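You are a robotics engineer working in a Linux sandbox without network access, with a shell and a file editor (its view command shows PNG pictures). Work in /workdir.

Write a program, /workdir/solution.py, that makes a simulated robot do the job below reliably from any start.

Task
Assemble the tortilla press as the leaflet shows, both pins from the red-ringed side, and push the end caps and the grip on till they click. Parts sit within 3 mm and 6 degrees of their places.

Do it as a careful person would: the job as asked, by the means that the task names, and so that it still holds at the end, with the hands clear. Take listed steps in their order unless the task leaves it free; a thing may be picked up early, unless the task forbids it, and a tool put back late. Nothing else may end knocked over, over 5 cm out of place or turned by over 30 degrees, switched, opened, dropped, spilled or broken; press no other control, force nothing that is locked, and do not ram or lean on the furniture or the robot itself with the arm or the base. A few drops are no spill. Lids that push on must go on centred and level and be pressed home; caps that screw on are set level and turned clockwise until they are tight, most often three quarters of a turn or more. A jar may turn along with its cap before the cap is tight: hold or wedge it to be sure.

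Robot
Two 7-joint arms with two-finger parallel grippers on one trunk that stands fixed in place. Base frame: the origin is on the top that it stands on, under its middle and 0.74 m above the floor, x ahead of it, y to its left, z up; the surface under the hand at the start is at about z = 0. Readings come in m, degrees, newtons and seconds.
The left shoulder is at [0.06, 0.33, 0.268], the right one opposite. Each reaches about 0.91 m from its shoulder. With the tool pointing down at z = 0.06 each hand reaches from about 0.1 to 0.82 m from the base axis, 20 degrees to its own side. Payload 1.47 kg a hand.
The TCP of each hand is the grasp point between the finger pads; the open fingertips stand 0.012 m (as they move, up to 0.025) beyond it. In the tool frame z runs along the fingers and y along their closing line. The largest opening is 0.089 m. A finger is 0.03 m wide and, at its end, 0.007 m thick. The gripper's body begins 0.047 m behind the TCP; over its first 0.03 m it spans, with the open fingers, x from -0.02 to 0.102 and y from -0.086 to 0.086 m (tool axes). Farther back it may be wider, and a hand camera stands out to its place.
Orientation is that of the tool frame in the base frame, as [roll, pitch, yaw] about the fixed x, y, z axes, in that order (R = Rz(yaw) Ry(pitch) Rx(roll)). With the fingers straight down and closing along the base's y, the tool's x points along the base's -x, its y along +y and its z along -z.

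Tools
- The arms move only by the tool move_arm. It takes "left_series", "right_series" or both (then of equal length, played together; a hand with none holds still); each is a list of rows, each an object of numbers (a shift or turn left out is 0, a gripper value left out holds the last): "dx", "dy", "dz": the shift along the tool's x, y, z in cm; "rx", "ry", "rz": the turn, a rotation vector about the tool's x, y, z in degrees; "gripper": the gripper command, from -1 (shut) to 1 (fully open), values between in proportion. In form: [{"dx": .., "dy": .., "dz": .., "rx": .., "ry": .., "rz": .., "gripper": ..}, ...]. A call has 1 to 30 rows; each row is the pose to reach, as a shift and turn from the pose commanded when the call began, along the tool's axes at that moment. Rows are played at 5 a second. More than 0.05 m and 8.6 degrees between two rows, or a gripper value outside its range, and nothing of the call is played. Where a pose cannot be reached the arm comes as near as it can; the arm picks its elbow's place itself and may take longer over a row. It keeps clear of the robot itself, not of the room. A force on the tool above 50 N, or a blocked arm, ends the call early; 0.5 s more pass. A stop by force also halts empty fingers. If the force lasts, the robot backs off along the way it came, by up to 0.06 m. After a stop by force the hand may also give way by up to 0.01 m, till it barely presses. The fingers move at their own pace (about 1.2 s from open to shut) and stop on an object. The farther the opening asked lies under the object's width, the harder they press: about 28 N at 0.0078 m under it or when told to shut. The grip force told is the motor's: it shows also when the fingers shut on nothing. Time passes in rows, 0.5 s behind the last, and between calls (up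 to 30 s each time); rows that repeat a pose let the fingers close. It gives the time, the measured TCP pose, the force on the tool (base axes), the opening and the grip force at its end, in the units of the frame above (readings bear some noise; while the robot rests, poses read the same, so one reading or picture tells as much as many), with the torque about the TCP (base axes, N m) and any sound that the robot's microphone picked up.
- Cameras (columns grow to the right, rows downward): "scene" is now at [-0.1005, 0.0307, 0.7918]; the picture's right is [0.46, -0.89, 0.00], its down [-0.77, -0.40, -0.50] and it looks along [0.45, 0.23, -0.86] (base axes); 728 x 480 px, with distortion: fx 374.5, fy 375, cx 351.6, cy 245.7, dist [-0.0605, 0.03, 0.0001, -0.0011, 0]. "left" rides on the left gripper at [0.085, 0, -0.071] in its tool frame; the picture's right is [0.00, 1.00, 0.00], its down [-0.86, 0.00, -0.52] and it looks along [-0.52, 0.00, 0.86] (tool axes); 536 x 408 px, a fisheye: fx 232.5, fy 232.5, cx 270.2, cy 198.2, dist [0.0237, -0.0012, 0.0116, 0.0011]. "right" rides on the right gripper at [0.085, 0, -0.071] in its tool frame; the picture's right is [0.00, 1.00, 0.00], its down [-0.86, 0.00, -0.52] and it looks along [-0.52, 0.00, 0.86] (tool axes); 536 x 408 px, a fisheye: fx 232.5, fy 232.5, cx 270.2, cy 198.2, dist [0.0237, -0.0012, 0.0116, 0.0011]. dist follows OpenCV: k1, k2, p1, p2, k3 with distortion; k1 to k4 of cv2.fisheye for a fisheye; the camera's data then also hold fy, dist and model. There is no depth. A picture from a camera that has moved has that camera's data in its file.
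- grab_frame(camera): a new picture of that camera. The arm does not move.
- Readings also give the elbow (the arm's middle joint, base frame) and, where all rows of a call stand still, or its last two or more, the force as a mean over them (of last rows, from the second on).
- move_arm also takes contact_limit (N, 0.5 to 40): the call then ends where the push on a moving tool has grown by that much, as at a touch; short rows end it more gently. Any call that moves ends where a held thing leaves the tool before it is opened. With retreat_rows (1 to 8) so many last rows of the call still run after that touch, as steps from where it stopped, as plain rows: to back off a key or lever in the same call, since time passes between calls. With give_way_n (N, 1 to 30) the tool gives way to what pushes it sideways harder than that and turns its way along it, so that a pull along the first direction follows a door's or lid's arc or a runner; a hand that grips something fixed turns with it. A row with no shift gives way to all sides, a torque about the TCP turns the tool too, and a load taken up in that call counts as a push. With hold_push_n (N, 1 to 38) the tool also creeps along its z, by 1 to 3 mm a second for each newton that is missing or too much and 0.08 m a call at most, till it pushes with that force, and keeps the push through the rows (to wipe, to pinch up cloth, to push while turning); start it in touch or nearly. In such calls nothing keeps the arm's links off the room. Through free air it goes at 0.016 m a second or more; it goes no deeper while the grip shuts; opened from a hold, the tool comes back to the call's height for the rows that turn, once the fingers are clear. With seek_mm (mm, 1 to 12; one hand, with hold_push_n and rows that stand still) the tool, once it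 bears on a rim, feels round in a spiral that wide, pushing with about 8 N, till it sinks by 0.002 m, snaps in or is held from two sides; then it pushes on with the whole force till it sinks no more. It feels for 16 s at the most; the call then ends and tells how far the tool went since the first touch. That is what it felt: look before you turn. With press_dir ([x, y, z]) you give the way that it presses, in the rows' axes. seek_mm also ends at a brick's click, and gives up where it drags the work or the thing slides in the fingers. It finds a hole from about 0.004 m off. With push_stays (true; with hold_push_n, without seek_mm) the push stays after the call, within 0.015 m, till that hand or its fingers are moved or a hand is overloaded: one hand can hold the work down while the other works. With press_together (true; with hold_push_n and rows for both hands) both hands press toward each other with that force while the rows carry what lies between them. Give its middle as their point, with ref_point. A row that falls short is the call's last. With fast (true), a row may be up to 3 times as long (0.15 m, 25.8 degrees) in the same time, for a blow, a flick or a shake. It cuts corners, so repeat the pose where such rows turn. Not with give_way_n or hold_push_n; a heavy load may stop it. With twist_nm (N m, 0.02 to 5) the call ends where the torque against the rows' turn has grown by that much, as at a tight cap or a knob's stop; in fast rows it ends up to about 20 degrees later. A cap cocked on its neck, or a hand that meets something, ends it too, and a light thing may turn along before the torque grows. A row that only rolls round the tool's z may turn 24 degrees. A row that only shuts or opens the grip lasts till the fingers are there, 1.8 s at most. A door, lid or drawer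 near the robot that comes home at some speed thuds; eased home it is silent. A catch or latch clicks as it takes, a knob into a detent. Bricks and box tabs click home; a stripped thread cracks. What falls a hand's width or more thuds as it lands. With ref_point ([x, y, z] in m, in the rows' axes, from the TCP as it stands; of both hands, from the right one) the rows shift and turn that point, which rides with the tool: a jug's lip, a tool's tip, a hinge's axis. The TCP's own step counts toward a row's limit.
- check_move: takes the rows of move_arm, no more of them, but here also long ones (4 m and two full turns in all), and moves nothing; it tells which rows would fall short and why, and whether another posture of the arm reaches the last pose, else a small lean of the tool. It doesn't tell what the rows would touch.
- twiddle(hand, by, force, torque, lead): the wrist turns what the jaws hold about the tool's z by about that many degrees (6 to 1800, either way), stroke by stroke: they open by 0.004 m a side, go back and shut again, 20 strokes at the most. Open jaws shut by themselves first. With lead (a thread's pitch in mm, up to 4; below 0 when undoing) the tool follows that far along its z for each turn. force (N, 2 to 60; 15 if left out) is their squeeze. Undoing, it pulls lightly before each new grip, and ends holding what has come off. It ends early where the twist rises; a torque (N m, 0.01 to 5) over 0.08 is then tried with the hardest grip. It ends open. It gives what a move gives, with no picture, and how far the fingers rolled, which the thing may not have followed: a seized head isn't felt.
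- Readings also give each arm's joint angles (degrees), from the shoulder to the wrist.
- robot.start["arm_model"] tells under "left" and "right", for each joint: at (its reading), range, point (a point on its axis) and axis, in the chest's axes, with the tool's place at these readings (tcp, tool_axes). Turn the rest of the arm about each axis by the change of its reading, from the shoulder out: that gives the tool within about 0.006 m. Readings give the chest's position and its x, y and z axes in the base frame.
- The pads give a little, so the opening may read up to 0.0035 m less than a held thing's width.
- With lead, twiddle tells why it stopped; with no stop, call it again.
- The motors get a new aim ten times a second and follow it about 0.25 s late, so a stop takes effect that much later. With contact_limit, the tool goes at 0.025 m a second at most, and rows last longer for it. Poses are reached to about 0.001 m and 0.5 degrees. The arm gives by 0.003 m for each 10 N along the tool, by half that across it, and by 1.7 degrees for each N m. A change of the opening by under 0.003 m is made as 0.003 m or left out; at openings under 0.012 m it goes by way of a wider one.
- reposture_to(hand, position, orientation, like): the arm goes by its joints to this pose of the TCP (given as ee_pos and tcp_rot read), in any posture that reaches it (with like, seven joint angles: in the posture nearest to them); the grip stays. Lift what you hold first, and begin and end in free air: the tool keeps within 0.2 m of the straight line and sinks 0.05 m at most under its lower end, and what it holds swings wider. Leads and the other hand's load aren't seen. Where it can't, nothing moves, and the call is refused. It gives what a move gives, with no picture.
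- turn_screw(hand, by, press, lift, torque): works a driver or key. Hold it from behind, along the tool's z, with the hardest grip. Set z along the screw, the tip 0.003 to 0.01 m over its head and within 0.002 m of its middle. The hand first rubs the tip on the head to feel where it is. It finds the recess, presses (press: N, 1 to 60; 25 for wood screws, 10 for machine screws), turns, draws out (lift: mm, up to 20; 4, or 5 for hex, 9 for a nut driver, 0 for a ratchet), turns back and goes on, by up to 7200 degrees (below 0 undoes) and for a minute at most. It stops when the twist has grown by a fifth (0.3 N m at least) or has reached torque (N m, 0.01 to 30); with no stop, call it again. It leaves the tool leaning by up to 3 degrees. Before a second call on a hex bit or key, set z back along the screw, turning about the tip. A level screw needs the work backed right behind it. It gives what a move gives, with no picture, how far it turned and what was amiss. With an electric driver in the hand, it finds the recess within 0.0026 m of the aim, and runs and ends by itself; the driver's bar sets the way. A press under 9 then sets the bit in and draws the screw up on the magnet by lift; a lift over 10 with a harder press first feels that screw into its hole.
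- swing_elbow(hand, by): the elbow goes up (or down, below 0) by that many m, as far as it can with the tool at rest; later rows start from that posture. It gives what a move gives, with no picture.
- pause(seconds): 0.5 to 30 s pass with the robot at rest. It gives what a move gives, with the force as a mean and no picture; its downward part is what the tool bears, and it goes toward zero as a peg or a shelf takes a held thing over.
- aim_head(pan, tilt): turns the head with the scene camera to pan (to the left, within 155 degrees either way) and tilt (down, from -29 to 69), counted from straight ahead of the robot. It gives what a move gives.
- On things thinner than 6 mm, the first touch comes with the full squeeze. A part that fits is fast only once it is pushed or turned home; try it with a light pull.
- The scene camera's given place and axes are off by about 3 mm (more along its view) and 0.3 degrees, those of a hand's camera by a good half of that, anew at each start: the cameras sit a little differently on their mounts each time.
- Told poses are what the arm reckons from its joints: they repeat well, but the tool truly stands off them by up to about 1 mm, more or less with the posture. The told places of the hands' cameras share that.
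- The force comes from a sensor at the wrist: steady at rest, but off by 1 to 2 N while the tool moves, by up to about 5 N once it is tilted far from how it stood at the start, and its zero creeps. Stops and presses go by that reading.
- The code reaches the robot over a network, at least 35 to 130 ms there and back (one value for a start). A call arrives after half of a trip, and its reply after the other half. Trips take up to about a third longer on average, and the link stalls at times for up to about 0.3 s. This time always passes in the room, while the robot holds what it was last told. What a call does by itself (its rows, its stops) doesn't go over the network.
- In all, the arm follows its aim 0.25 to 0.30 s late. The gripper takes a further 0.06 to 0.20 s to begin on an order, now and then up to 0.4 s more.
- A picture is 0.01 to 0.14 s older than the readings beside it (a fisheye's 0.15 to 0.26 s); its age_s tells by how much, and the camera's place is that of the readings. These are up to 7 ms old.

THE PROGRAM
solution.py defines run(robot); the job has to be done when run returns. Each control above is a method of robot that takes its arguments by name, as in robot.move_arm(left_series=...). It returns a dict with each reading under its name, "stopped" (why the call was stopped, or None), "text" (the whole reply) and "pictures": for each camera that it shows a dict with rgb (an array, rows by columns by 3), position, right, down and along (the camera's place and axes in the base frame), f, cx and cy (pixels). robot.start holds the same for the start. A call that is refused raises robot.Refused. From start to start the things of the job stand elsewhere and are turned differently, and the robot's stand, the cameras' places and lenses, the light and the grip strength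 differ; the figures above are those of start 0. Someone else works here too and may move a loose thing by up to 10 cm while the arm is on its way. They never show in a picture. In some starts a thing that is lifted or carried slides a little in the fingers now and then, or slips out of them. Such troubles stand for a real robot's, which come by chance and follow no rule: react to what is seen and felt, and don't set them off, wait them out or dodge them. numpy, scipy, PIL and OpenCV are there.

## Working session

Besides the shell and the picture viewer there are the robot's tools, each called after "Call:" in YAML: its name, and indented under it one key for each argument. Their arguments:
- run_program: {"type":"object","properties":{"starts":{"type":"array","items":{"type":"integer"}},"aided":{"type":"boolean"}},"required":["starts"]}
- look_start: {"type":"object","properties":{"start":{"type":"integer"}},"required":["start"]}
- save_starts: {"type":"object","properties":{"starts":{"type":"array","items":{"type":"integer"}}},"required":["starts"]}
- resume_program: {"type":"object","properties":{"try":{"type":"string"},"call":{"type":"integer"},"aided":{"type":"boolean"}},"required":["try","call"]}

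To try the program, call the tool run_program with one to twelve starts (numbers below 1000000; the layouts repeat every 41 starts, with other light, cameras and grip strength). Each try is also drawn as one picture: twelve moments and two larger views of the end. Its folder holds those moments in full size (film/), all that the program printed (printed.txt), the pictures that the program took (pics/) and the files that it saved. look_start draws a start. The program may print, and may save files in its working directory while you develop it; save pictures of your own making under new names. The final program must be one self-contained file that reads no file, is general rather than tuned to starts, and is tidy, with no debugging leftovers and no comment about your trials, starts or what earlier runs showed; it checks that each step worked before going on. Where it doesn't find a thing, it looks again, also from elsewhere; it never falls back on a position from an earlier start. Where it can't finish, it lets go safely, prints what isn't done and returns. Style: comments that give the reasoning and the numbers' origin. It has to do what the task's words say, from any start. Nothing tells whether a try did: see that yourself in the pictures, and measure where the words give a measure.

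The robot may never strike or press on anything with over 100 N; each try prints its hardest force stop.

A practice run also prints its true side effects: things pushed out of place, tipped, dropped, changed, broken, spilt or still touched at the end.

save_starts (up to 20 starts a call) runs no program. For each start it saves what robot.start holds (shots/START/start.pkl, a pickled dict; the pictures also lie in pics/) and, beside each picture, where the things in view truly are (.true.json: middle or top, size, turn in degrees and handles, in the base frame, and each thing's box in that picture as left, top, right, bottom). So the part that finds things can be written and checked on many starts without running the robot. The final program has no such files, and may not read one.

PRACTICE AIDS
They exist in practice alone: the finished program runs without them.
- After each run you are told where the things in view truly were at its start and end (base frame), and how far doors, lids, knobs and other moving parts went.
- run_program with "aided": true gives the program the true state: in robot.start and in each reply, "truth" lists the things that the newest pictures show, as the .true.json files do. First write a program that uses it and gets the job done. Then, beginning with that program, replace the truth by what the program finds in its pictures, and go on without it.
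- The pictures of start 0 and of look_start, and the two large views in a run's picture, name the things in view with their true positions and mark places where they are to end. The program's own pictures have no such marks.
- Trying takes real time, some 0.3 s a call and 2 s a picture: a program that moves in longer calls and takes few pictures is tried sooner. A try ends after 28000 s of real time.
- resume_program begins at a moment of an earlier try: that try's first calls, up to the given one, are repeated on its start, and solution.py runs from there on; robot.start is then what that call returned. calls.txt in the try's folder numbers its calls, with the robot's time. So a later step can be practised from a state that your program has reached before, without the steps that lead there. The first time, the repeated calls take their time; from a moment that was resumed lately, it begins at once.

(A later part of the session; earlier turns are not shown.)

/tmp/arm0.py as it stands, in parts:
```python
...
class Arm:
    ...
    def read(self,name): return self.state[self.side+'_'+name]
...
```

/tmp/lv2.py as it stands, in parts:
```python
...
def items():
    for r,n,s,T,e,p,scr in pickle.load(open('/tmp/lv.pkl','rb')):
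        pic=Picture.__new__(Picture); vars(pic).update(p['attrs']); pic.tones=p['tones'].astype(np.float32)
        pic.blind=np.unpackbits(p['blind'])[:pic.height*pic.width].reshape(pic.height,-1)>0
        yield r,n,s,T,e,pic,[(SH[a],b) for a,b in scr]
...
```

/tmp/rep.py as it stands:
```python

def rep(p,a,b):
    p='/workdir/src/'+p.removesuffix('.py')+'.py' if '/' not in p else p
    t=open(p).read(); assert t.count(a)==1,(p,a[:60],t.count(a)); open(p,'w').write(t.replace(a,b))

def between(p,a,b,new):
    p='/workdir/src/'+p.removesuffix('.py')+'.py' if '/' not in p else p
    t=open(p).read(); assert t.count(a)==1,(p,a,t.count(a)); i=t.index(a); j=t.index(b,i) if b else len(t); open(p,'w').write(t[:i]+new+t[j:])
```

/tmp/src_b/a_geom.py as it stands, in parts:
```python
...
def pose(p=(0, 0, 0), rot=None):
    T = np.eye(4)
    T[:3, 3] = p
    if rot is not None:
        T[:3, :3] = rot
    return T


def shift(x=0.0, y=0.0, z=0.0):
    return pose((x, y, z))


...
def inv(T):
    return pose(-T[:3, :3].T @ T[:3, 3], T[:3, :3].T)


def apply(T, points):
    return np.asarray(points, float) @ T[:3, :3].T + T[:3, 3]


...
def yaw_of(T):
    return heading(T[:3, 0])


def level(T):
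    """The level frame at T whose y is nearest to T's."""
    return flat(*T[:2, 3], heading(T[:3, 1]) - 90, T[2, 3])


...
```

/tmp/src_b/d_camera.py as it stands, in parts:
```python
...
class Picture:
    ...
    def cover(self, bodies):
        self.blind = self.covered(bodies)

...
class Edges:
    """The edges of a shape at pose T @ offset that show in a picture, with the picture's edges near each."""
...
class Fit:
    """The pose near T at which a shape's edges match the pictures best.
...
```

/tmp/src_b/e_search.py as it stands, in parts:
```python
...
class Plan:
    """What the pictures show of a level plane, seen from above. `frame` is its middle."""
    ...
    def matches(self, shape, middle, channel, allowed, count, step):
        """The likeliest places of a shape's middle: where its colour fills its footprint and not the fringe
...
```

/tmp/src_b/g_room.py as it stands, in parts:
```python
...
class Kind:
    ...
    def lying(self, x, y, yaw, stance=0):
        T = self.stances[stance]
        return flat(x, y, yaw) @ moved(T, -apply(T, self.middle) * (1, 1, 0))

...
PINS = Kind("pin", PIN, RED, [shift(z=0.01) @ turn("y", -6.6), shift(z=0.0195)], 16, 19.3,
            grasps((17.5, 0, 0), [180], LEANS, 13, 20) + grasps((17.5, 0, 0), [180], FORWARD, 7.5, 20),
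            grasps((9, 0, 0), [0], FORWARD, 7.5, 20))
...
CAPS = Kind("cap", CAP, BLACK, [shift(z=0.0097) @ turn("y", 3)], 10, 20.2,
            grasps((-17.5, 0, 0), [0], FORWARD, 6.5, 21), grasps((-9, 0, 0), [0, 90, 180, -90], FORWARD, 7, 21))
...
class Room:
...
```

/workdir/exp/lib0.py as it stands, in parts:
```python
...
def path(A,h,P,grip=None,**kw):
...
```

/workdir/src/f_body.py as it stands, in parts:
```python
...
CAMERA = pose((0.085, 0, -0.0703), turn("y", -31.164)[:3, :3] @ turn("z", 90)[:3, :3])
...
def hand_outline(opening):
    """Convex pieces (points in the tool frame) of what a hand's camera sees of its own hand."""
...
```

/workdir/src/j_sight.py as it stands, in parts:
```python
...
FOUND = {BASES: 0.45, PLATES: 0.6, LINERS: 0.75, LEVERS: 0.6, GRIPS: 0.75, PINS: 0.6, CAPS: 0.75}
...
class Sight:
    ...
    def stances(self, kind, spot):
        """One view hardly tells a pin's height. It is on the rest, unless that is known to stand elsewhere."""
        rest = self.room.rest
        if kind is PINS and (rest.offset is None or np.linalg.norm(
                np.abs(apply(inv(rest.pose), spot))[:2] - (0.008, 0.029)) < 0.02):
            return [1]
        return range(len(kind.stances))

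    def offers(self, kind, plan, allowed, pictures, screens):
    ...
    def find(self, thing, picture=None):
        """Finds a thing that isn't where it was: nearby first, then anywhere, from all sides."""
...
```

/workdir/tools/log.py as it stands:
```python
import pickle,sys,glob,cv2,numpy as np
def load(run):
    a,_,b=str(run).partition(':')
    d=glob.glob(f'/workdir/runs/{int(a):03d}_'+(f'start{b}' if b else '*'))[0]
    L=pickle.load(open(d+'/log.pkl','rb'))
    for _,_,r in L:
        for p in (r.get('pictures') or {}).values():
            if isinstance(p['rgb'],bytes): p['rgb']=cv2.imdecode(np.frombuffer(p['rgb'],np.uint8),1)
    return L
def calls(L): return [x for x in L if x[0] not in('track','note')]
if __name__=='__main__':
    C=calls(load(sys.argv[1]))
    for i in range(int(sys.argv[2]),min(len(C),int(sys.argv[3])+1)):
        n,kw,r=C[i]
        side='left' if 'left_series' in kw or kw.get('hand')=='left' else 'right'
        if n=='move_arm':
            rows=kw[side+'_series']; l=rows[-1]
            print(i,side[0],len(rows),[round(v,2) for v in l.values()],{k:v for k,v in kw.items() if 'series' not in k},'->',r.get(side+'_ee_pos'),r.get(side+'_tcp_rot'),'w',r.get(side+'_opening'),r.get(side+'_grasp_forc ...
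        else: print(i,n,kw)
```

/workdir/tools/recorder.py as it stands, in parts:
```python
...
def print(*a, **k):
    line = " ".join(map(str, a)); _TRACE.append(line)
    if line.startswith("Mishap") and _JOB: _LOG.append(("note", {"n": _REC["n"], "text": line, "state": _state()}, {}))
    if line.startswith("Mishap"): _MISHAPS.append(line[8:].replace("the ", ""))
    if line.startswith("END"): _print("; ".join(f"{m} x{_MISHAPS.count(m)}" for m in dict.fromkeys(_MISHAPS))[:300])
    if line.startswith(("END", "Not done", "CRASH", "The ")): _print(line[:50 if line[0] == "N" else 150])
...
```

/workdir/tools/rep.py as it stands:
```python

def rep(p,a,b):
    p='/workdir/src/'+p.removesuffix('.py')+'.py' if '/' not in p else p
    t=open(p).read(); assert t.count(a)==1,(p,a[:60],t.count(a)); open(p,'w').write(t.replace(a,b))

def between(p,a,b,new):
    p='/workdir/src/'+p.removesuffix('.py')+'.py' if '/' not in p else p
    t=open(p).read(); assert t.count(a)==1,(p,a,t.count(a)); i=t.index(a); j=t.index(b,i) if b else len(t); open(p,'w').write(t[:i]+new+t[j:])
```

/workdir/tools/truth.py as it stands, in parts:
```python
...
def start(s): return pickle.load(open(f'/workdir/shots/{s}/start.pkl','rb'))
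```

View /tmp/show.png

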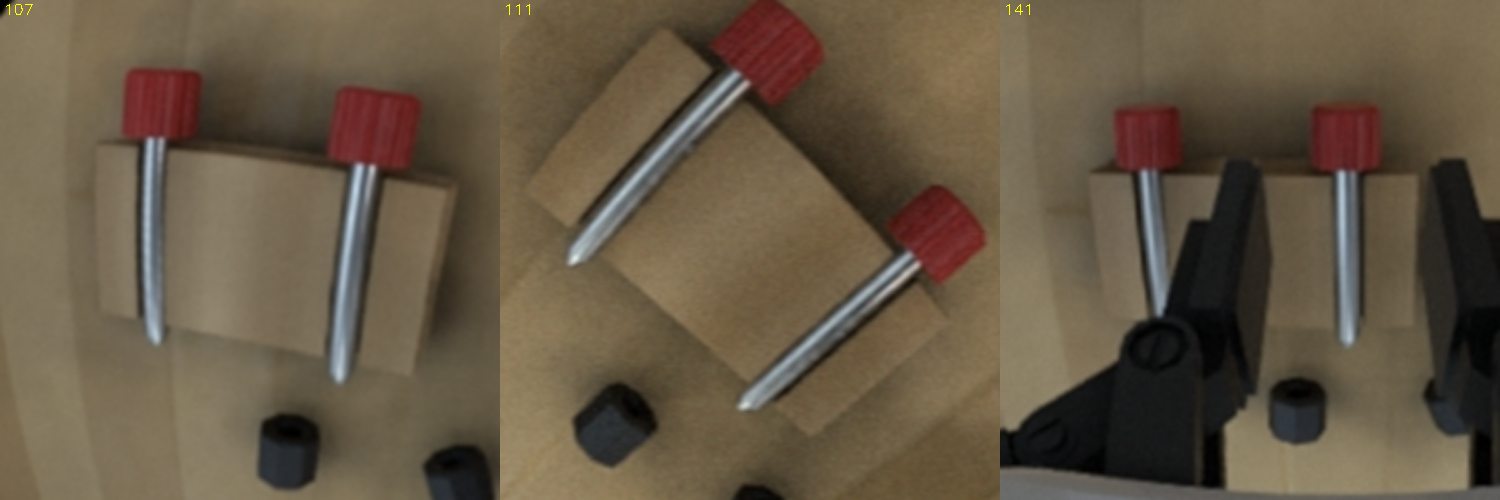

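```bash
cd /workdir; export OMP_NUM_THREADS=1 OPENBLAS_NUM_THREADS=1; python3 - <<'E'
exec(open('/workdir/tools/rep.py').read())
between('j_sight','    def offers(self','    def find(self','''    def offers(self, kind, plan, allowed, pictures, screens):
        """Fits at the likeliest places. The footprint of a pin's head or a cap doesn't tell its direction. A pin's
        head fits either way round, so the amount of its matching edges decides, not their share."""
        all_round = {PINS: range(0, 360, 8), CAPS: range(0, 360, 30)}.get(kind)
        for score, x, y, yaws in plan.matches(kind.shape, kind.middle, kind.colour, allowed, 3, 360 if all_round else 6):
            if score > 0.25:
                poses = [kind.lying(x, y, yaw, stance) for stance in self.stances(kind, (x, y, 0))
                         for yaw in all_round or [*yaws[:3], yaws[0] + 180]]
                best = max(pictures, key=lambda p: Edges(p, kind.shape, poses[0], 1, screens).weight.sum())
                fit = max((Fit(kind.shape, T, [best], (6, 6, 0, 0, 0, 10), 8, screens, level(T @ pose(kind.middle)))
                           for T in poses), key=lambda fit: (fit.score - 0.3) * (fit.count if kind is PINS else 1))
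                if fit.score > FOUND[kind]:
                    yield score * fit.score, kind, fit.pose

''')
E
cat > tools/pins.py <<'E'
"""pins.py RUN:start...: search the pins again in the pictures where they were searched, against the truth."""
import sys,re,time; sys.path.insert(0,'/workdir/tools')
from replay import *
ns={'__name__':'sol'}; exec(''.join(open(f).read() for f in sorted(glob.glob('/workdir/src/*.py'))),ns)
globals().update({k:v for k,v in ns.items() if k not in('__name__',)})
for run in sys.argv[1:]:
    C=calls(load(run)); a,b=run.split(':'); out=[]
    for i,x,y,old in re.findall(r'#(\d+) search pin\((\S+) (\S+) \S+ \| \S+ \S+ (\S+)\)\n',open(f'/workdir/runs/{int(a):03d}_start{b}/trace.txt').read()):
        if C[int(i)][0]!='grab_frame' or C[int(i)][1]['camera']=='scene': continue
        r=C[int(i)][2]; p=Picture(list(r['pictures'].values())[0]); hand=p.frame@inv(CAMERA)
        w=[c[2] for c in C[:int(i)] if 'left_opening' in c[2]][-1][C[int(i)][1]['camera']+'_opening']
        p.cover(apply(hand,piece) for piece in hand_outline(w))
        spot=np.array([float(x),float(y),0])/1000; s=Sight(None,Room(),{}); t=time.time()
        plan=Plan([p],shift(*spot[:2],0.016),(0.1,0.1)); o=list(s.offers(PINS,plan,np.linalg.norm(plan.points-spot,axis=-1)<0.035,[p],[]))
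        true=[x['yaw'] for x in r['truth'] if x['name']=='pin rest']
        out.append(f"#{i} {old}>"+(f"{yaw_of(max(o,key=lambda q:q[0])[2]):.0f}" if o else 'none')+f" ({true[0] if true else '?'}) {time.time()-t:.1f}s")
    print(run,'; '.join(out))
E
python3 tools/pins.py 24:27 24:0 24:33 24:42 24:44 24:47 24:48 24:51
```

```text
24:27 #107 45.1>-133 (-134.0) 0.8s; #111 46.0>-133 (-134.0) 0.7s; #141 -140.3>-133 (-134.0) 0.8s; #143 -130.7>-133 (-134.0) 0.8s; #215 -125.9>-136 (-134.0) 0.8s
24:0 #55 -97.9>-102 (-101.0) 0.7s; #57 -97.8>-101 (-101.0) 0.7s
24:33 #101 -98.3>-104 (-105.0) 0.7s; #103 -99.0>-106 (-105.0) 0.7s
24:42 #66 -59.1>-63 (-60.0) 0.7s; #68 -58.8>-61 (-60.0) 0.7s
24:44 #58 -82.7>-80 (-78.0) 0.7s; #60 -81.6>-79 (-78.0) 0.7s
24:47 #56 -92.7>-95 (-95.0) 0.7s; #58 -94.0>-95 (-95.0) 0.5s
24:48 #60 -113.8>-114 (-113.0) 0.7s; #62 -114.6>-114 (-113.0) 0.7s
24:51 #65 -89.4>-88 (-89.0) 0.9s; #67 -90.0>-90 (-89.0) 0.9s
```

```bash
cd /workdir && wc -l src/* && ls tools runs | head -150 && cat tools/build.py
```

```text
   110 src/a_geom.py
   116 src/b_solids.py
    53 src/c_parts.py
   194 src/d_camera.py
   111 src/e_search.py
   116 src/f_body.py
   177 src/g_room.py
   235 src/h_arm.py
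   227 src/i_plan.py
   317 src/j_sight.py
   437 src/k_job.py
  2093 total
runs:
002_start1
005_start16
006_start22
007_start22
008_start22
009_start22
010_start22
011_start22
012_start22
013_start22
014_start22
015_start22
016_start0
016_start10
016_start22
017_start0
017_start1
017_start2
017_start3
017_start4
017_start5
017_start6
017_start7
018_start1
018_start2
018_start3
018_start4
018_start6
018_start7
018_start8
018_start9
019_start11
019_start12
019_start13
019_start14
019_start15
019_start17
019_start3
019_start4
020_start18
020_start19
020_start20
020_start21
020_start23
020_start24
020_start25
020_start26
020_start27
020_start28
021_start29
021_start30
021_start31
021_start32
021_start33
021_start34
021_start35
021_start36
021_start37
021_start38
021_start39
021_start40
022_start21
022_start30
022_start38
022_start4
023_start0
023_start11
023_start17
023_start20
023_start21
023_start25
023_start27
023_start30
023_start33
023_start37
023_start39
023_start4
024_start0
024_start27
024_start33
024_start42
024_start43
024_start44
024_start46
024_start47
024_start48
024_start49
024_start50
024_start51

tools:
build.py
cam.py
caps.py
dev.py
errs.py
grips.py
held.py
joints.py
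layouts.py
leaf.py
log.py
meas.py
mont.py
moves.py
offline.py
pins.py
plotlay.py
recorder.py
refit.py
rep.py
replay.py
score.py
show.py
slips.py
t3.py
test_roll.py
truth.py
why.py
import glob,sys,os
s=''.join(open(f).read() for f in sorted(glob.glob('/workdir/src/*.py')))
if 'final' not in sys.argv:
    for a in sys.argv[1:]: s+=open(f'/workdir/tools/test_{a}.py').read()
    s+=open('/workdir/tools/recorder.py').read()
open('/workdir/solution.py','w').write(s); compile(s,'solution.py','exec'); print(len(s.splitlines()),'lines')
```

```bash
cd /workdir && cat src/g_room.py
```

```text
# ----------------------------------------------------------------------------
# The things, how they are gripped, and the room that they leave for the arms
# ----------------------------------------------------------------------------

class Mishap(Exception):
    """A step went wrong in a way that another attempt may put right."""


def grasps(point, yaws, leans, depth, width):
    """Tool poses in a part's frame (mm), with the camera towards each of the yaws.

    The 30 mm wide pads reach `depth` below the point and, at the height of the part's flank,
    15 mm ahead of it, however they lean. That keeps them off the table and off the ears."""
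    result = []
    for yaw, lean in itertools.product(yaws, leans):
        leaning, angle, rise = upright((0, 0, 0), 0, lean), np.radians(abs(lean)), depth + 4.5
        corner = apply(leaning, (np.copysign(15, lean), 0, fingertip(width * MM) / MM))
        ahead = rise * np.tan(angle) if lean >= 0 else min(rise / np.tan(angle), 30 * np.cos(angle))
        tcp = np.array([15 - ahead, 0, -depth]) - corner
        result.append(pose(np.array(point) * MM) @ turn("z", yaw) @ pose(tcp * MM) @ leaning)
    return result


class Kind:
    """A sort of part. `stances` are the ways it lies, first that on the bare table; `level` is the height
    of its outline and `width` what the jaws read on it. With the `fitting` grasps the camera sees the end
    that has to go in; the `other` ones only serve to lay it somewhere handier."""

    def __init__(self, name, shape, colour=NOT_WOOD, stances=(np.eye(4),), level=0, width=0, fitting=(), other=()):
        self.name, self.shape, self.colour, self.stances = name, shape, colour, stances
        self.level, self.width = level * MM, width * MM
        self.fitting, self.grasps = list(fitting), list(fitting) + list(other)
        self.opening = self.width + 14 * MM
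        # The middle of what shows in its colour, about which it is turned in a search.
        shown = np.vstack([s.corners for s in shape.solids if colour != RED or s.tone == "red"])
        self.middle = (shown.min(0) + shown.max(0)) / 2 * (1, 1, 0)
        self.size = np.ptp(shown, axis=0)[:2].min()

    def lying(self, x, y, yaw, stance=0):
        T = self.stances[stance]
        return flat(x, y, yaw) @ moved(T, -apply(T, self.middle) * (1, 1, 0))

    def turned(self, T, degrees):
        """T turned round on the spot."""
        spot = pose(apply(T, self.middle))
        return spot @ turn("z", degrees) @ inv(spot) @ T


FORWARD, LEANS = (0, 12, 24, 35), (0, 12, -12, 24, -24, 35, -35)
BASES = Kind("base", BASE, level=24)
LINERS = Kind("liner", LINER, NOT_WOOD, [shift()], 3, 26, grasps((102, 0, 13), [180], LEANS, 8, 26),
              grasps((102, 0, 13), [0], LEANS, 8, 26))
# The plate weighs 5 N, so it is gripped over its centre of mass, 8 mm towards the lug.
PLATES = Kind("plate", PLATE, NOT_WOOD, [shift()], 4, 15.9, grasps((0, -8, 15), [-90, 90], LEANS, 8, 16))
LEVERS = Kind("lever", LEVER, NOT_WOOD, [shift(z=0.008)], 10, 12,
              grasps((0, -80, 0), [90], (0, 12, -12, 24, 35), 5, 12),
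              [G for y in (-80, -130) for G in grasps((0, y, 0), [90, -90], FORWARD, 5, 12)])
# A pin lies level on its rest; on the table its tip sinks.
PINS = Kind("pin", PIN, RED, [shift(z=0.01) @ turn("y", -6.6), shift(z=0.0195)], 16, 19.3,
            grasps((17.5, 0, 0), [180], LEANS, 13, 20) + grasps((17.5, 0, 0), [180], FORWARD, 7.5, 20),
            grasps((9, 0, 0), [0], FORWARD, 7.5, 20))
# A cap lies with its mouth a little lowered.
CAPS = Kind("cap", CAP, BLACK, [shift(z=0.0097) @ turn("y", 3)], 10, 20.2,
            grasps((-17.5, 0, 0), [0], FORWARD, 6.5, 21), grasps((-9, 0, 0), [0, 90, 180, -90], FORWARD, 7, 21))
GRIPS = Kind("grip", GRIP, BLACK, [shift(z=0.011)], 11, 22, grasps((-50, 0, 0), [0], (0, 12, -12, 24), 8, 21),
             grasps((-37, 0, 0), [0, 180], FORWARD, 8, 21))
LEAFLETS = Kind("leaflet", LEAFLET)
# The wooden rest under the pins, from the middle between their heads.
RESTS = Kind("pin rest", Shape([box((-53, -3), (-50, 50), (0, 22), "wood")], (), 10))


class Thing:
    """Something on the table, or riding on a carrier: a hand, or the base."""

    def __init__(self, kind, T=None):
        self.kind, self.name, self.shape = kind, kind.name, kind.shape
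        self.carrier, self.offset = None, T
        # Whether it was seen from close by; whether it is on its way to its seat; where it was taken from.
        self.inspected, self.bound, self.home = False, False, None

    @property
    def pose(self):
        return self.offset if self.carrier is None else self.carrier.pose @ self.offset

    @property
    def middle(self):
        return apply(self.pose, self.kind.middle)

    def put(self, T, carrier=None):
        self.carrier, self.offset = carrier, T if carrier is None else inv(carrier.pose) @ T


def ramp(value, enough):
    """0 where there is enough, rising to 1 where there is nothing."""
    return np.clip(1 - value / enough, 0, None) ** 2


class Room:
    BESIDE = 0.22       # what stands beside the table (a stove) may be this high

    def __init__(self):
        self.table, self.missed = None, {side: [] for side in SHOULDER}
        self.leaflet, self.rest, self.base = Thing(LEAFLETS), Thing(RESTS), Thing(BASES)
        self.parts = [Thing(kind) for kind in (LINERS, PLATES, LEVERS, GRIPS, PINS, PINS, CAPS, CAPS)]

    @property
    def things(self):
        return [t for t in [self.leaflet, self.rest, self.base] + self.parts if t.offset is not None]

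    @property
    def press(self):
        return [self.base] + [part for part in self.parts if part.carrier is self.base]

    @property
    def standing(self):
        return [t for t in self.things if t.carrier in (None, self.base)]

    @contextlib.contextmanager
    def supposing(self):
        """Things that are moved in thought within this go back afterwards."""
        states = [(thing, thing.carrier, thing.offset) for thing in self.things]
        try:
            yield
        finally:
            for thing, carrier, offset in states:
                thing.carrier, thing.offset = carrier, offset

    def distance(self, points, but=()):
        """How far points on the table are from its edge, the robot's feet and the things on it."""
        fixed = [(COLUMN, shift(*shoulder[:2])) for shoulder in SHOULDER.values()] + [(POLE, np.eye(4))]
        fixed += [(t.shape, t.pose) for t in self.standing if t not in but]
        return np.min([self.table.inside(points)] + [s.distance(apply(inv(T), points), 0.06) for s, T in fixed], 0)

    def clearance(self, posture, touching=(), load=None):
        """Per pose, the narrowest gap round the arm. Fingers may come close to the table and to the
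        `touching` things."""
        middles, radii = posture.balls()
        if load is not None:
            hull = apply(load.offset, load.shape.hull) @ posture.poses[:, :3, :3].transpose(0, 2, 1)
            middles = np.concatenate([hull + posture.poses[:, None, :3, 3], middles], 1)
            radii = np.r_[np.zeros(hull.shape[1]), radii]
        tips = len(radii) - ARM_BALLS + FINGER_BALLS
        hand = len(radii) - ARM_BALLS + HAND_BALLS
        gaps = middles[..., 2] - radii
        gaps[:, :tips][gaps[:, :tips] > 1.5 * MM] = np.inf
        beside = np.maximum(self.table.inside(middles[:, :hand]), middles[:, :hand, 2] - self.BESIDE)
        gaps[:, :hand] = np.minimum(gaps[:, :hand], beside - radii[:hand])
        gaps = np.minimum(gaps, self.table.from_wall(middles) - radii)
        # The robot keeps an arm 130 mm from the middle of the other's shoulder.
        for shoulder in SHOULDER.values():
            if shoulder is not posture.shoulder:
                gaps = np.minimum(gaps, np.linalg.norm(middles - shoulder, axis=-1) - radii - 0.127)
        solids = [(COLUMN, shift(*s[:2]), slice(hand if s is posture.shoulder else None)) for s in SHOULDER.values()]
        solids += [(POLE, np.eye(4), slice(None))]
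        solids += [(t.shape, t.pose, slice(tips if t in touching else 0, None)) for t in self.standing]
        for shape, T, balls in solids:
            away = shape.distance(apply(inv(T), middles[:, balls]), radii[balls] + 0.03) - radii[balls]
            gaps[:, balls] = np.minimum(gaps[:, balls], away)
        return gaps.min(1)

    def strain(self, side, poses, opening, touching=()):
        """Per pose, how awkward it is: 0 if easy, about 1 at some limit, infinite beyond it."""
        shape, poses = np.shape(poses)[:-2], np.reshape(poses, (-1, 4, 4))
        posture = Posture(side, poses, opening)
        slack, cost = posture.slack(), np.full(len(poses), np.inf)
        able = slack > 0
        if able.any():
            free = self.clearance(Posture(side, poses[able], opening), touching) - 3 * MM
            cost[able] = np.where(free > 0, ramp(free, 0.014), np.inf)
        # Where the arm has failed to get once, it is sent again only for want of another way.
        for T in self.missed[side]:
            cost += 4 * ((np.linalg.norm(poses[:, :3, 3] - T[:3, 3], axis=1) < 0.03)
                         & (np.sum(poses[:, :3, :3] * T[:3, :3], (1, 2)) > 1 + 2 * np.cos(np.radians(10))))
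        # The last joint ends at 175 degrees; beyond it the elbow has to swing out.
        return (cost + ramp(slack, 0.03) + ramp(180 - np.abs(posture.roll), 25)).reshape(shape)
```

```bash
cd /workdir && cat src/k_job.py
```

```text
# ----------------------------------------------------------------------------
# The job
# ----------------------------------------------------------------------------

class Job:
    def __init__(self, robot):
        self.link, self.room = Link(robot), Room()
        self.arms = {side: Arm(self.link, self.room, side) for side in SHOULDER}
        for side, arm in self.arms.items():
            arm.other = self.arms[OTHER[side]]
        self.sight, self.planner = Sight(self.link, self.room, self.arms), Planner(self.room)

    def pick(self, arm, part, G, seat):
        """Grips the part and lifts it. Gives False, with nothing touched, if it lies otherwise than planned."""
        kind, planned, seated = part.kind, part.pose, part.carrier is not None
        for _ in range(3):
            before = part.pose
            arm.go(pose(HOVER) @ part.pose @ G, kind.opening, [part.pose @ G])
            picture = self.sight.look(arm.side)
            if self.sight.track(part, picture, (3, 3, 0, 0, 0, 4), (8, 8, 0, 0, 0, 10)) is False:
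                self.sight.find(part, picture)
                return False
            if np.any(np.greater(gap(planned, part.pose), (0.015, 15))):
                return False
            if np.all(np.less(gap(before, part.pose), (0.004, 4))):
                break
        if not arm.descend(part.pose @ G, 6):
            part.inspected = seated
            raise Mishap(f"the fingers met something on their way down to the {part.name}")
        width = arm.grip()
        # The lever's bar is 11.4 mm wide and 15 mm high, so the jaws tell if it has fallen on its side.
        on_side = kind is LEVERS and abs(width - 15.6 * MM) < 1.4 * MM
        if abs(width - kind.width) > 2.2 * MM and not on_side:
            part.inspected = seated
            raise Mishap(f"the fingers didn't close on the {part.name}")
        arm.load, part.bound, part.home = part, False, None if seated else part.pose
        part.put(part.pose, arm)
        # What is already on the press has to come off the way that it went on.
        if seated and not arm.line(moved(arm.pose, seat.outward(self.room.base.pose)), 0.004, contact_limit=8):
            self.leave(arm, self.room.base)
            raise Mishap(f"the {part.name} doesn't come off the press")
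        arm.lift(0.045)
        if on_side:
            self.roll_over(arm)
        return not on_side

    def roll_over(self, arm):
        """No hand can turn the lever by a right angle close to the table. So it is passed to the other
        hand, which lays it down upright."""
        lever, taker = arm.load, arm.other
        lever.put(lever.pose @ shift(z=-2.3 * MM), arm)
        giving, taking, T = self.planner.handover(arm.side, lever)
        arm.go(giving)
        taker.go(taking @ shift(z=-0.05), LEVERS.opening + 6 * MM)
        if not taker.line(taking, 0.005, contact_limit=6) or abs(taker.grip() - LEVERS.width) > 2.2 * MM:
            taker.release(LEVERS.opening + 6 * MM)
            taker.line(taking @ shift(z=-0.05))
            raise Mishap("the other hand didn't get hold of the lever")
        arm.release(LEVERS.opening + 6 * MM)
        taker.load, lever.home = lever, None
        lever.put(T, taker)
        arm.line(giving @ shift(z=-0.05))
        self.lay(taker, self.planner.resting_place(taker.side, lever))
        lever.inspected = False

    def leave(self, arm, carrier=None):
        part = arm.load
        arm.release(part.kind.opening)
        part.put(part.pose, carrier)
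        arm.lift(0.045)

    def lay(self, arm, place):
        """Lays what the hand holds on the table."""
        part = arm.load
        arm.go(pose(HOVER) @ place @ inv(part.offset))
        part.inspected = self.sight.track_load(arm, self.sight.look(arm.side))
        self.lower(arm, place)
        self.leave(arm)
        part.put(place)

    def lower(self, arm, place):
        """Lowers the load till its weight is off the hand and it presses with some 3 N, for which
        the arm gives by up to 4 mm. Tells how far above its place it stopped. A mere brush
        may stop it too, so it goes on once more."""
        goal = place @ inv(arm.load.offset)
        near, below = pose(0.006 * UP) @ goal, pose(-0.004 * UP) @ goal
        for _ in range(2):
            arm.follow(steps(arm.pose, near, 0.005) + steps(near, below, 0.002),
                       contact_limit=7 if arm.load.kind is PLATES else 4)
            height = arm.load.pose[2, 3] - place[2, 3]
            if height < 0.003:
                break
        return height

    def fetch(self, part, seat):
        """Gets the part into a hand that can bring it to its seat."""
        self.inspect_base()
        if isinstance(part.carrier, Arm):
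            if part.bound:
                return part.carrier
            self.recover(lay_down=True)
        for _ in range(6):
            if not part.inspected:
                self.sight.inspect(part)
            ways, holds = self.planner.direct(part, seat), self.planner.holds(part)
            if not ways or ways[0][0] > 2:
                aside = self.planner.lay_aside(part, seat, holds[:8]) if holds else None
                if aside and (not ways or aside[0] + (3 if part.kind is PINS else 1) < ways[0][0]):
                    _, side, G, place = aside
                    if self.pick(self.arms[side], part, G, seat):
                        self.lay(self.arms[side], place)
                    continue
            if not ways:
                part.inspected = part.carrier is not None
                raise Mishap(f"no hand can take the {part.name} to its place")
            _, side, G = ways[0]
            if self.pick(self.arms[side], part, G, seat):
                part.bound = True
                return self.arms[side]
        raise Mishap(f"the {part.name} couldn't be taken up")

    def inspect_base(self):
        """After a search, the base's place is only roughly known. A disc in the hand would hide it."""
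        if not self.room.base.inspected:
            self.recover(lay_down=any(part.carrier in self.arms.values() for part in self.room.parts[:2]))
            self.sight.inspect(self.room.base)

    def measure_base(self, picture):
        if self.sight.track_base(picture) is False:
            self.sight.find(self.room.base, picture)
            raise Mishap("the base wasn't where it had been")

    def present(self, arm, seat):
        way = seat.way(self.room.base.pose) @ inv(arm.load.offset)
        arm.go(way[0], then=way[1:])
        self.align(arm, seat)

    def align(self, arm, seat):
        """Brings the load to the stand-off before its seat. Load and press are measured in the same
        picture, so that the errors of the arm and the camera's place cancel."""
        part, lever = arm.load, self.room.parts[2]
        for _ in range(4):
            picture = self.sight.look(arm.side)
            if not self.sight.track_load(arm, picture):
                raise Mishap(f"the {part.name} doesn't sit in the fingers as it should")
            self.measure_base(picture)
            press = self.room.base.pose
            if part.kind is GRIPS:
                # The lever has play on its pin, so the grip is lined up with the lever itself.
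                lever.offset = flat(*lever.offset[:2, 3], yaw_of(lever.offset), LEVER_SEAT.pose[2, 3])
                self.sight.track(lever, picture, (0.5, 0.5, 0, 0, 0, 0.7), (1, 1, 0, 0, 0, 3))
                press = lever.pose @ inv(LEVER_SEAT.pose)
            goal = seat.way(press)[1] @ inv(part.offset)
            distance, angle = gap(arm.pose, goal)
            if not arm.descend(goal, 5):
                raise Mishap(f"the {part.name} met something before its place")
            if distance < 0.003 and angle < 2:
                break

    def let_go(self, arm, seat):
        """Leaves the load on the press and looks from above whether it stays in its seat."""
        part, base = arm.load, self.room.base
        self.leave(arm, base)
        part.put(base.pose @ seat.pose, base)
        picture = self.sight.look(arm.side)
        self.measure_base(picture)
        if not self.sight.track(part, picture, (1.5, 1.5, 0.5, 0, 0, 1), (6, 6, 1, 0, 0, 5)):
            self.sight.find(part, picture)
            raise Mishap(f"the {part.name} didn't stay on the press")
        if not seat.holds(part):
            raise Mishap(f"the {part.name} isn't quite in its place")

    def lay_in(self, part, seat):
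        """Liner, plate and lever are lowered into their seats. If a lug or an eye lands on an ear,
        it is tried 2 mm (1 degree about the dish's middle) to either side."""
        base, aim = self.room.base, seat
        arm = self.fetch(part, seat)
        self.present(arm, seat)
        for turned in (1, -1, None):
            arm.way_out = arm.pose
            if self.lower(arm, base.pose @ aim.pose) < 0.003:
                return self.let_go(arm, seat)
            arm.draw_back()
            if turned:
                aim = seat.at(turn("z", turned) @ seat.pose)
                self.align(arm, aim)
        raise Mishap(f"the {part.name} stopped above its seat")

    def slide(self, arm, seat, force, beyond):
        """Pushes the load along its axis to its seat. Tells by how much it stopped short."""
        place = self.room.base.pose @ seat.pose
        inward = -unit(seat.outward(self.room.base.pose))
        if arm.way_out is None:
            arm.way_out = arm.pose
        arm.line(moved(place, beyond * inward) @ inv(arm.load.offset), 0.004, contact_limit=force)
        return (place - arm.measured @ arm.load.offset)[:3, 3] @ inward

    def insert_pin(self, pin, k):
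        """A pin slides in loosely; 5 N is less than moves the press. The camera looks down on its tip and
        tells its height least well, so a tip that meets the ear is tried higher and lower."""
        hinged, seat = self.room.parts[1 + k], PIN_SEATS[k]
        if pin.carrier is not self.room.base and not SEATS[1 + k].holds(hinged):
            self.recover(lay_down=True)
            self.lay_in(hinged, SEATS[1 + k])
        arm, aim, blocked = self.fetch(pin, seat), seat, 0
        self.present(arm, seat)
        for tipped in (2.5, -2.5, 5, 8, None):
            short = self.slide(arm, aim, 5, 0.001)
            if short < 0.003:
                return self.let_go(arm, seat)
            arm.draw_back()
            # 35 to 55 mm short, the tip is through the ear, and it is the hinged part that is in its way.
            blocked += 0.035 < short < 0.055
            if blocked == 2:
                self.recover(lay_down=True)
                self.lay_in(hinged, SEATS[1 + k])
                break
            if tipped:
                aim = seat.at(seat.pose @ turn("y", tipped))
                self.align(arm, aim)
        raise Mishap("the pin didn't go through")

    def track_pin(self, pin, k, picture):
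        """In its ears, a pin can only have slid along them."""
        guesses = ((self.room.base.pose @ PIN_SEATS[k].pose @ shift(out * MM), 8, 0.1) for out in range(0, 25, 5))
        return self.sight.track(pin, picture, (2, 0.5, 0.3, 0, 0, 0.5), (6, 0.5, 0.3, 0, 0, 2), guesses=guesses)

    def put_cap(self, pin, cap, k):
        """The cap goes on up to its catch and then takes the loose pin along for the last 2 mm. If the pin
        has gone farther, the cap isn't on and would fall off; it is then tried higher and lower."""
        seat = CAP_SEATS[k]
        for raised in (0, 0.8, -0.8):
            if not PIN_SEATS[k].holds(pin):
                self.recover(lay_down=True)
                self.insert_pin(pin, k)
            arm, aim = self.fetch(cap, seat), seat.at(shift(z=raised * MM) @ seat.pose)
            self.present(arm, aim)
            short = self.slide(arm, aim, 5, 0)
            seen = self.track_pin(pin, k, self.sight.look(arm.side))
            if seen and short + (pin.offset - PIN_SEATS[k].pose)[0, 3] < 0.006:
                return self.let_go(arm, seat)
            arm.draw_back()
            self.track_pin(pin, k, self.sight.look(arm.side))
        raise Mishap("the cap didn't go onto the pin")

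    def worker(self, tools, opening):
        """The arm and the one of these tool poses at the press that suit each other best."""
        ways = [(cost + 0.5 * gap(arm.pose, self.room.base.pose @ G)[0], arm, G) for arm in self.arms.values()
                for cost, G in zip(self.planner.working(arm.side, tools, opening), tools)]
        cost, arm, G = min(ways, key=lambda way: way[0])
        if not np.isfinite(cost):
            raise Mishap("no hand reaches its place at the press")
        return arm, G

    def click_cap(self, pin, cap, tools):
        """The cap's catch takes more force than would push the press away, so one hand squeezes
        the pin's head and the cap together."""
        base = self.room.base
        self.inspect_base()
        arm, G = self.worker(tools, OPEN)
        arm.go(pose(0.7 * HOVER) @ base.pose @ G, OPEN, [base.pose @ G])
        picture = self.sight.look(arm.side)
        self.measure_base(picture)
        for part in (pin, cap):
            self.sight.track(part, picture, (1.5, 0.5, 0.3, 0, 0, 0.5), (6, 0.5, 0.3, 0, 0, 2))
        head, end = pin.offset[0, 3] + PIN.high[0], cap.offset[0, 3] + CAP.low[0]
        if not arm.descend(base.pose @ shift((head + end) / 2) @ G, 4):
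            raise Mishap("the jaws didn't go over the pin and its cap")
        self.link.heard = ""
        length = arm.grip()
        # The pair may have play between the ears; it is left with the pin's head against its ear.
        arm.line(base.pose @ shift(-0.001) @ G, 0.002)
        arm.release(OPEN)
        arm.lift(0.05)
        # Clicked together they measure 81.3 mm in the jaws, loose 2 mm more.
        if "snap" not in self.link.heard and not 0.0795 < length < 0.0822:
            raise Mishap("the cap didn't click")

    def push_grip(self, grip):
        """The grip clicks at 16 N and the press slides at 9 N, so the other hand holds it by an ear."""
        base, lever, seat = self.room.base, self.room.parts[2], GRIP_SEAT
        arm = self.fetch(grip, seat)
        holder = arm.other
        costs = self.planner.holding(arm.side, base.pose @ seat.pose @ inv(grip.offset))[0]
        if not np.isfinite(costs.min()):
            raise Mishap("the other hand can't hold the press")
        G = HOLDS[costs.argmin()]
        self.present(arm, seat)
        holder.go(pose(HOVER) @ base.pose @ G, HOLD_OPENING)
        self.measure_base(self.sight.look(holder.side))
        if not holder.descend(base.pose @ G, 6):
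            raise Mishap("the fingers met something on their way down to the ear")
        holder.grip()
        # The spigot's taper catches the grip from 2 mm off; if it doesn't, the grip is tried all round that.
        for across, up in ((0, 0), (0, 2.5), (0, -2.5), (2.5, 1), (-2.5, 1), (0, 5)):
            aim = seat.at(shift(across * MM, 0, up * MM) @ seat.pose)
            self.align(arm, aim)
            if self.slide(arm, aim.at(lever.offset @ inv(LEVER_SEAT.pose) @ aim.pose), 8, -0.045) < 0.05:
                break
            arm.draw_back()
        else:
            raise Mishap("the grip didn't go onto the lever")
        if self.slide(arm, seat, 10, -0.006) > 0.012:
            raise Mishap("the grip sticks on the lever")
        # Both arms give by some 0.5 mm for each newton, so the hand aims well beyond the seat.
        self.link.heard = ""
        for beyond in (0.012, 0.016, 0.020, 0.025):
            self.slide(arm, seat, 28, beyond)
            if "snap" in self.link.heard or arm.push > 27:
                break
        arm.ease()
        if "snap" not in self.link.heard:
            raise Mishap("the grip didn't click")
        arm.release(grip.kind.opening)
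        grip.put(base.pose @ seat.pose, base)
        holder.release(HOLD_OPENING)
        holder.lift(0.06)
        arm.lift(0.06)

    def askew(self, part, seat, picture):
        """How far a hinged part's middle lies to the side of its place."""
        if not self.sight.track(part, picture, (1.5, 1.5, 0.5, 0, 0, 1), (6, 3, 1, 0, 0, 5)):
            raise Mishap(f"the {part.name} doesn't show in its place")
        return abs(apply(part.offset, part.kind.middle)[0] - apply(seat.pose, part.kind.middle)[0])

    def true_up(self, *hinged):
        """Plate and lever have some degrees of play on their pins. The finished press is looked over, and a
        part that is off by over half of the 3 mm allowed is gripped and drawn straight."""
        base = self.room.base
        for _ in range(4):
            self.inspect_base()
            picture = self.sight.view(apply(base.pose, BASE.hull), UP, 0.15)
            if picture is None:
                raise Mishap("no hand gets a view of the press")
            self.measure_base(picture)
            off, part, seat = max(((self.askew(*pair, picture), *pair) for pair in hinged), key=lambda item: item[0])
            if off < 1.6 * MM:
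                return
            arm, G = self.worker([seat.pose @ G for G in part.kind.grasps], part.kind.opening)
            arm.go(pose(HOVER) @ base.pose @ G, part.kind.opening, [base.pose @ G])
            picture = self.sight.look(arm.side)
            self.measure_base(picture)
            self.askew(part, seat, picture)
            start = part.pose @ inv(seat.pose) @ G
            if not arm.descend(start, 6):
                raise Mishap(f"the fingers met something on their way down to the {part.name}")
            arm.grip()
            # Only the swing is undone: along the press, the pin holds the part.
            along = apply(inv(base.pose), start[:3, 3])[1] - G[1, 3]
            arm.line(base.pose @ shift(0, along) @ G, 0.002)
            arm.release(part.kind.opening)
            part.put(base.pose @ seat.pose, base)
            arm.lift(0.06)
        raise Mishap("the plate or the lever doesn't stay straight")

    def make_reachable(self):
        """Draws the press to where the arms get at both its hinges and at the lever's end."""
        for thing in [self.room.base] + self.room.parts:
            if not thing.inspected:
                self.sight.inspect(thing)
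        for _ in range(3):
            way = self.planner.work_place()
            if way is None:
                return
            side, G, places = way
            arm, base = self.arms[side], self.room.base
            arm.go(pose(1.5 * HOVER) @ base.pose @ G, TOW_OPENING, np.array(places[::3]) @ G)
            self.measure_base(self.sight.look(side))
            goal = base.pose @ G
            if not arm.descend(goal, 6):
                raise Mishap("the fingers met something on their way down to the base")
            arm.grip()
            arm.follow([goal @ inv(G) @ inv(places[0]) @ T @ G for T in places[1:] + places[-1:]])
            place = arm.measured @ inv(G)
            base.put(flat(*place[:2, 3], yaw_of(place)))
            arm.release(TOW_OPENING)
            arm.lift(0.075)
            base.inspected = False
            picture = self.sight.view(apply(base.pose, BASE.hull), UP, 0.14) or self.sight.look(side)
            base.inspected = bool(self.sight.track_base(picture))
            self.inspect_base()
            self.sight.track(self.room.parts[1], picture, (1.5, 1.5, 0, 0, 0, 1), (6, 6, 0, 0, 0, 3))

    def recover(self, lay_down):
        """Gets both hands out of the work. A load stays in its hand, unless it is to be gripped anew."""
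        for arm in sorted(self.arms.values(), key=lambda arm: arm.load is None):
            if arm.load is None and (arm.gripping or arm.opening < 0.02):
                arm.release(max(arm.opening + 14 * MM, 0.035))
            elif arm.load and not arm.draw_back():
                self.leave(arm, self.room.base)
            if arm.pose[2, 3] < 0.11:
                arm.lift(0.12 - arm.pose[2, 3])
        for arm in self.arms.values():
            if arm.met is not None:
                spot, arm.met = arm.met, None
                self.sight.review(spot)
            if arm.load and lay_down:
                self.lay(arm, self.planner.resting_place(arm.side, arm.load))

    def attempt(self, step, *arguments):
        for count in range(8):
            try:
                if count:
                    self.recover(lay_down=count % 2 == 0)
                return step(*arguments)
            except Mishap as mishap:
                print("Mishap:", mishap)
                trouble = mishap
        raise trouble

    def assemble(self):
        liner, plate, lever, grip, *small = self.room.parts
        tasks = [("find the parts", self.sight.survey), ("lay in the liner", self.lay_in, liner, LINER_SEAT),
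                 ("lay on the plate", self.lay_in, plate, PLATE_SEAT), ("place the press", self.make_reachable)]
        for k, hinge in enumerate(("plate", "lever")):
            pin, cap = small[k], small[2 + k]
            tasks += [("lay in the lever", self.lay_in, lever, LEVER_SEAT)] * k
            tasks += [(f"pin the {hinge}", self.insert_pin, pin, k),
                      (f"cap the {hinge}'s pin", self.put_cap, pin, cap, k),
                      (f"click the {hinge}'s cap", self.click_cap, pin, cap, SQUEEZES[k])]
        tasks += [("push on the grip", self.push_grip, grip),
                  ("true up the plate and the lever", self.true_up, (plate, PLATE_SEAT), (grip, GRIP_SEAT))]
        for k, (_, *step) in enumerate(tasks):
            try:
                self.attempt(*step)
            except Mishap:
                print("Not done:", ", ".join(task[0] for task in tasks[k:]))
                with contextlib.suppress(Mishap):
                    self.attempt(self.recover, True)
                return
        print("Done: the press is assembled.")


def run(robot):
    Job(robot).assemble()
```

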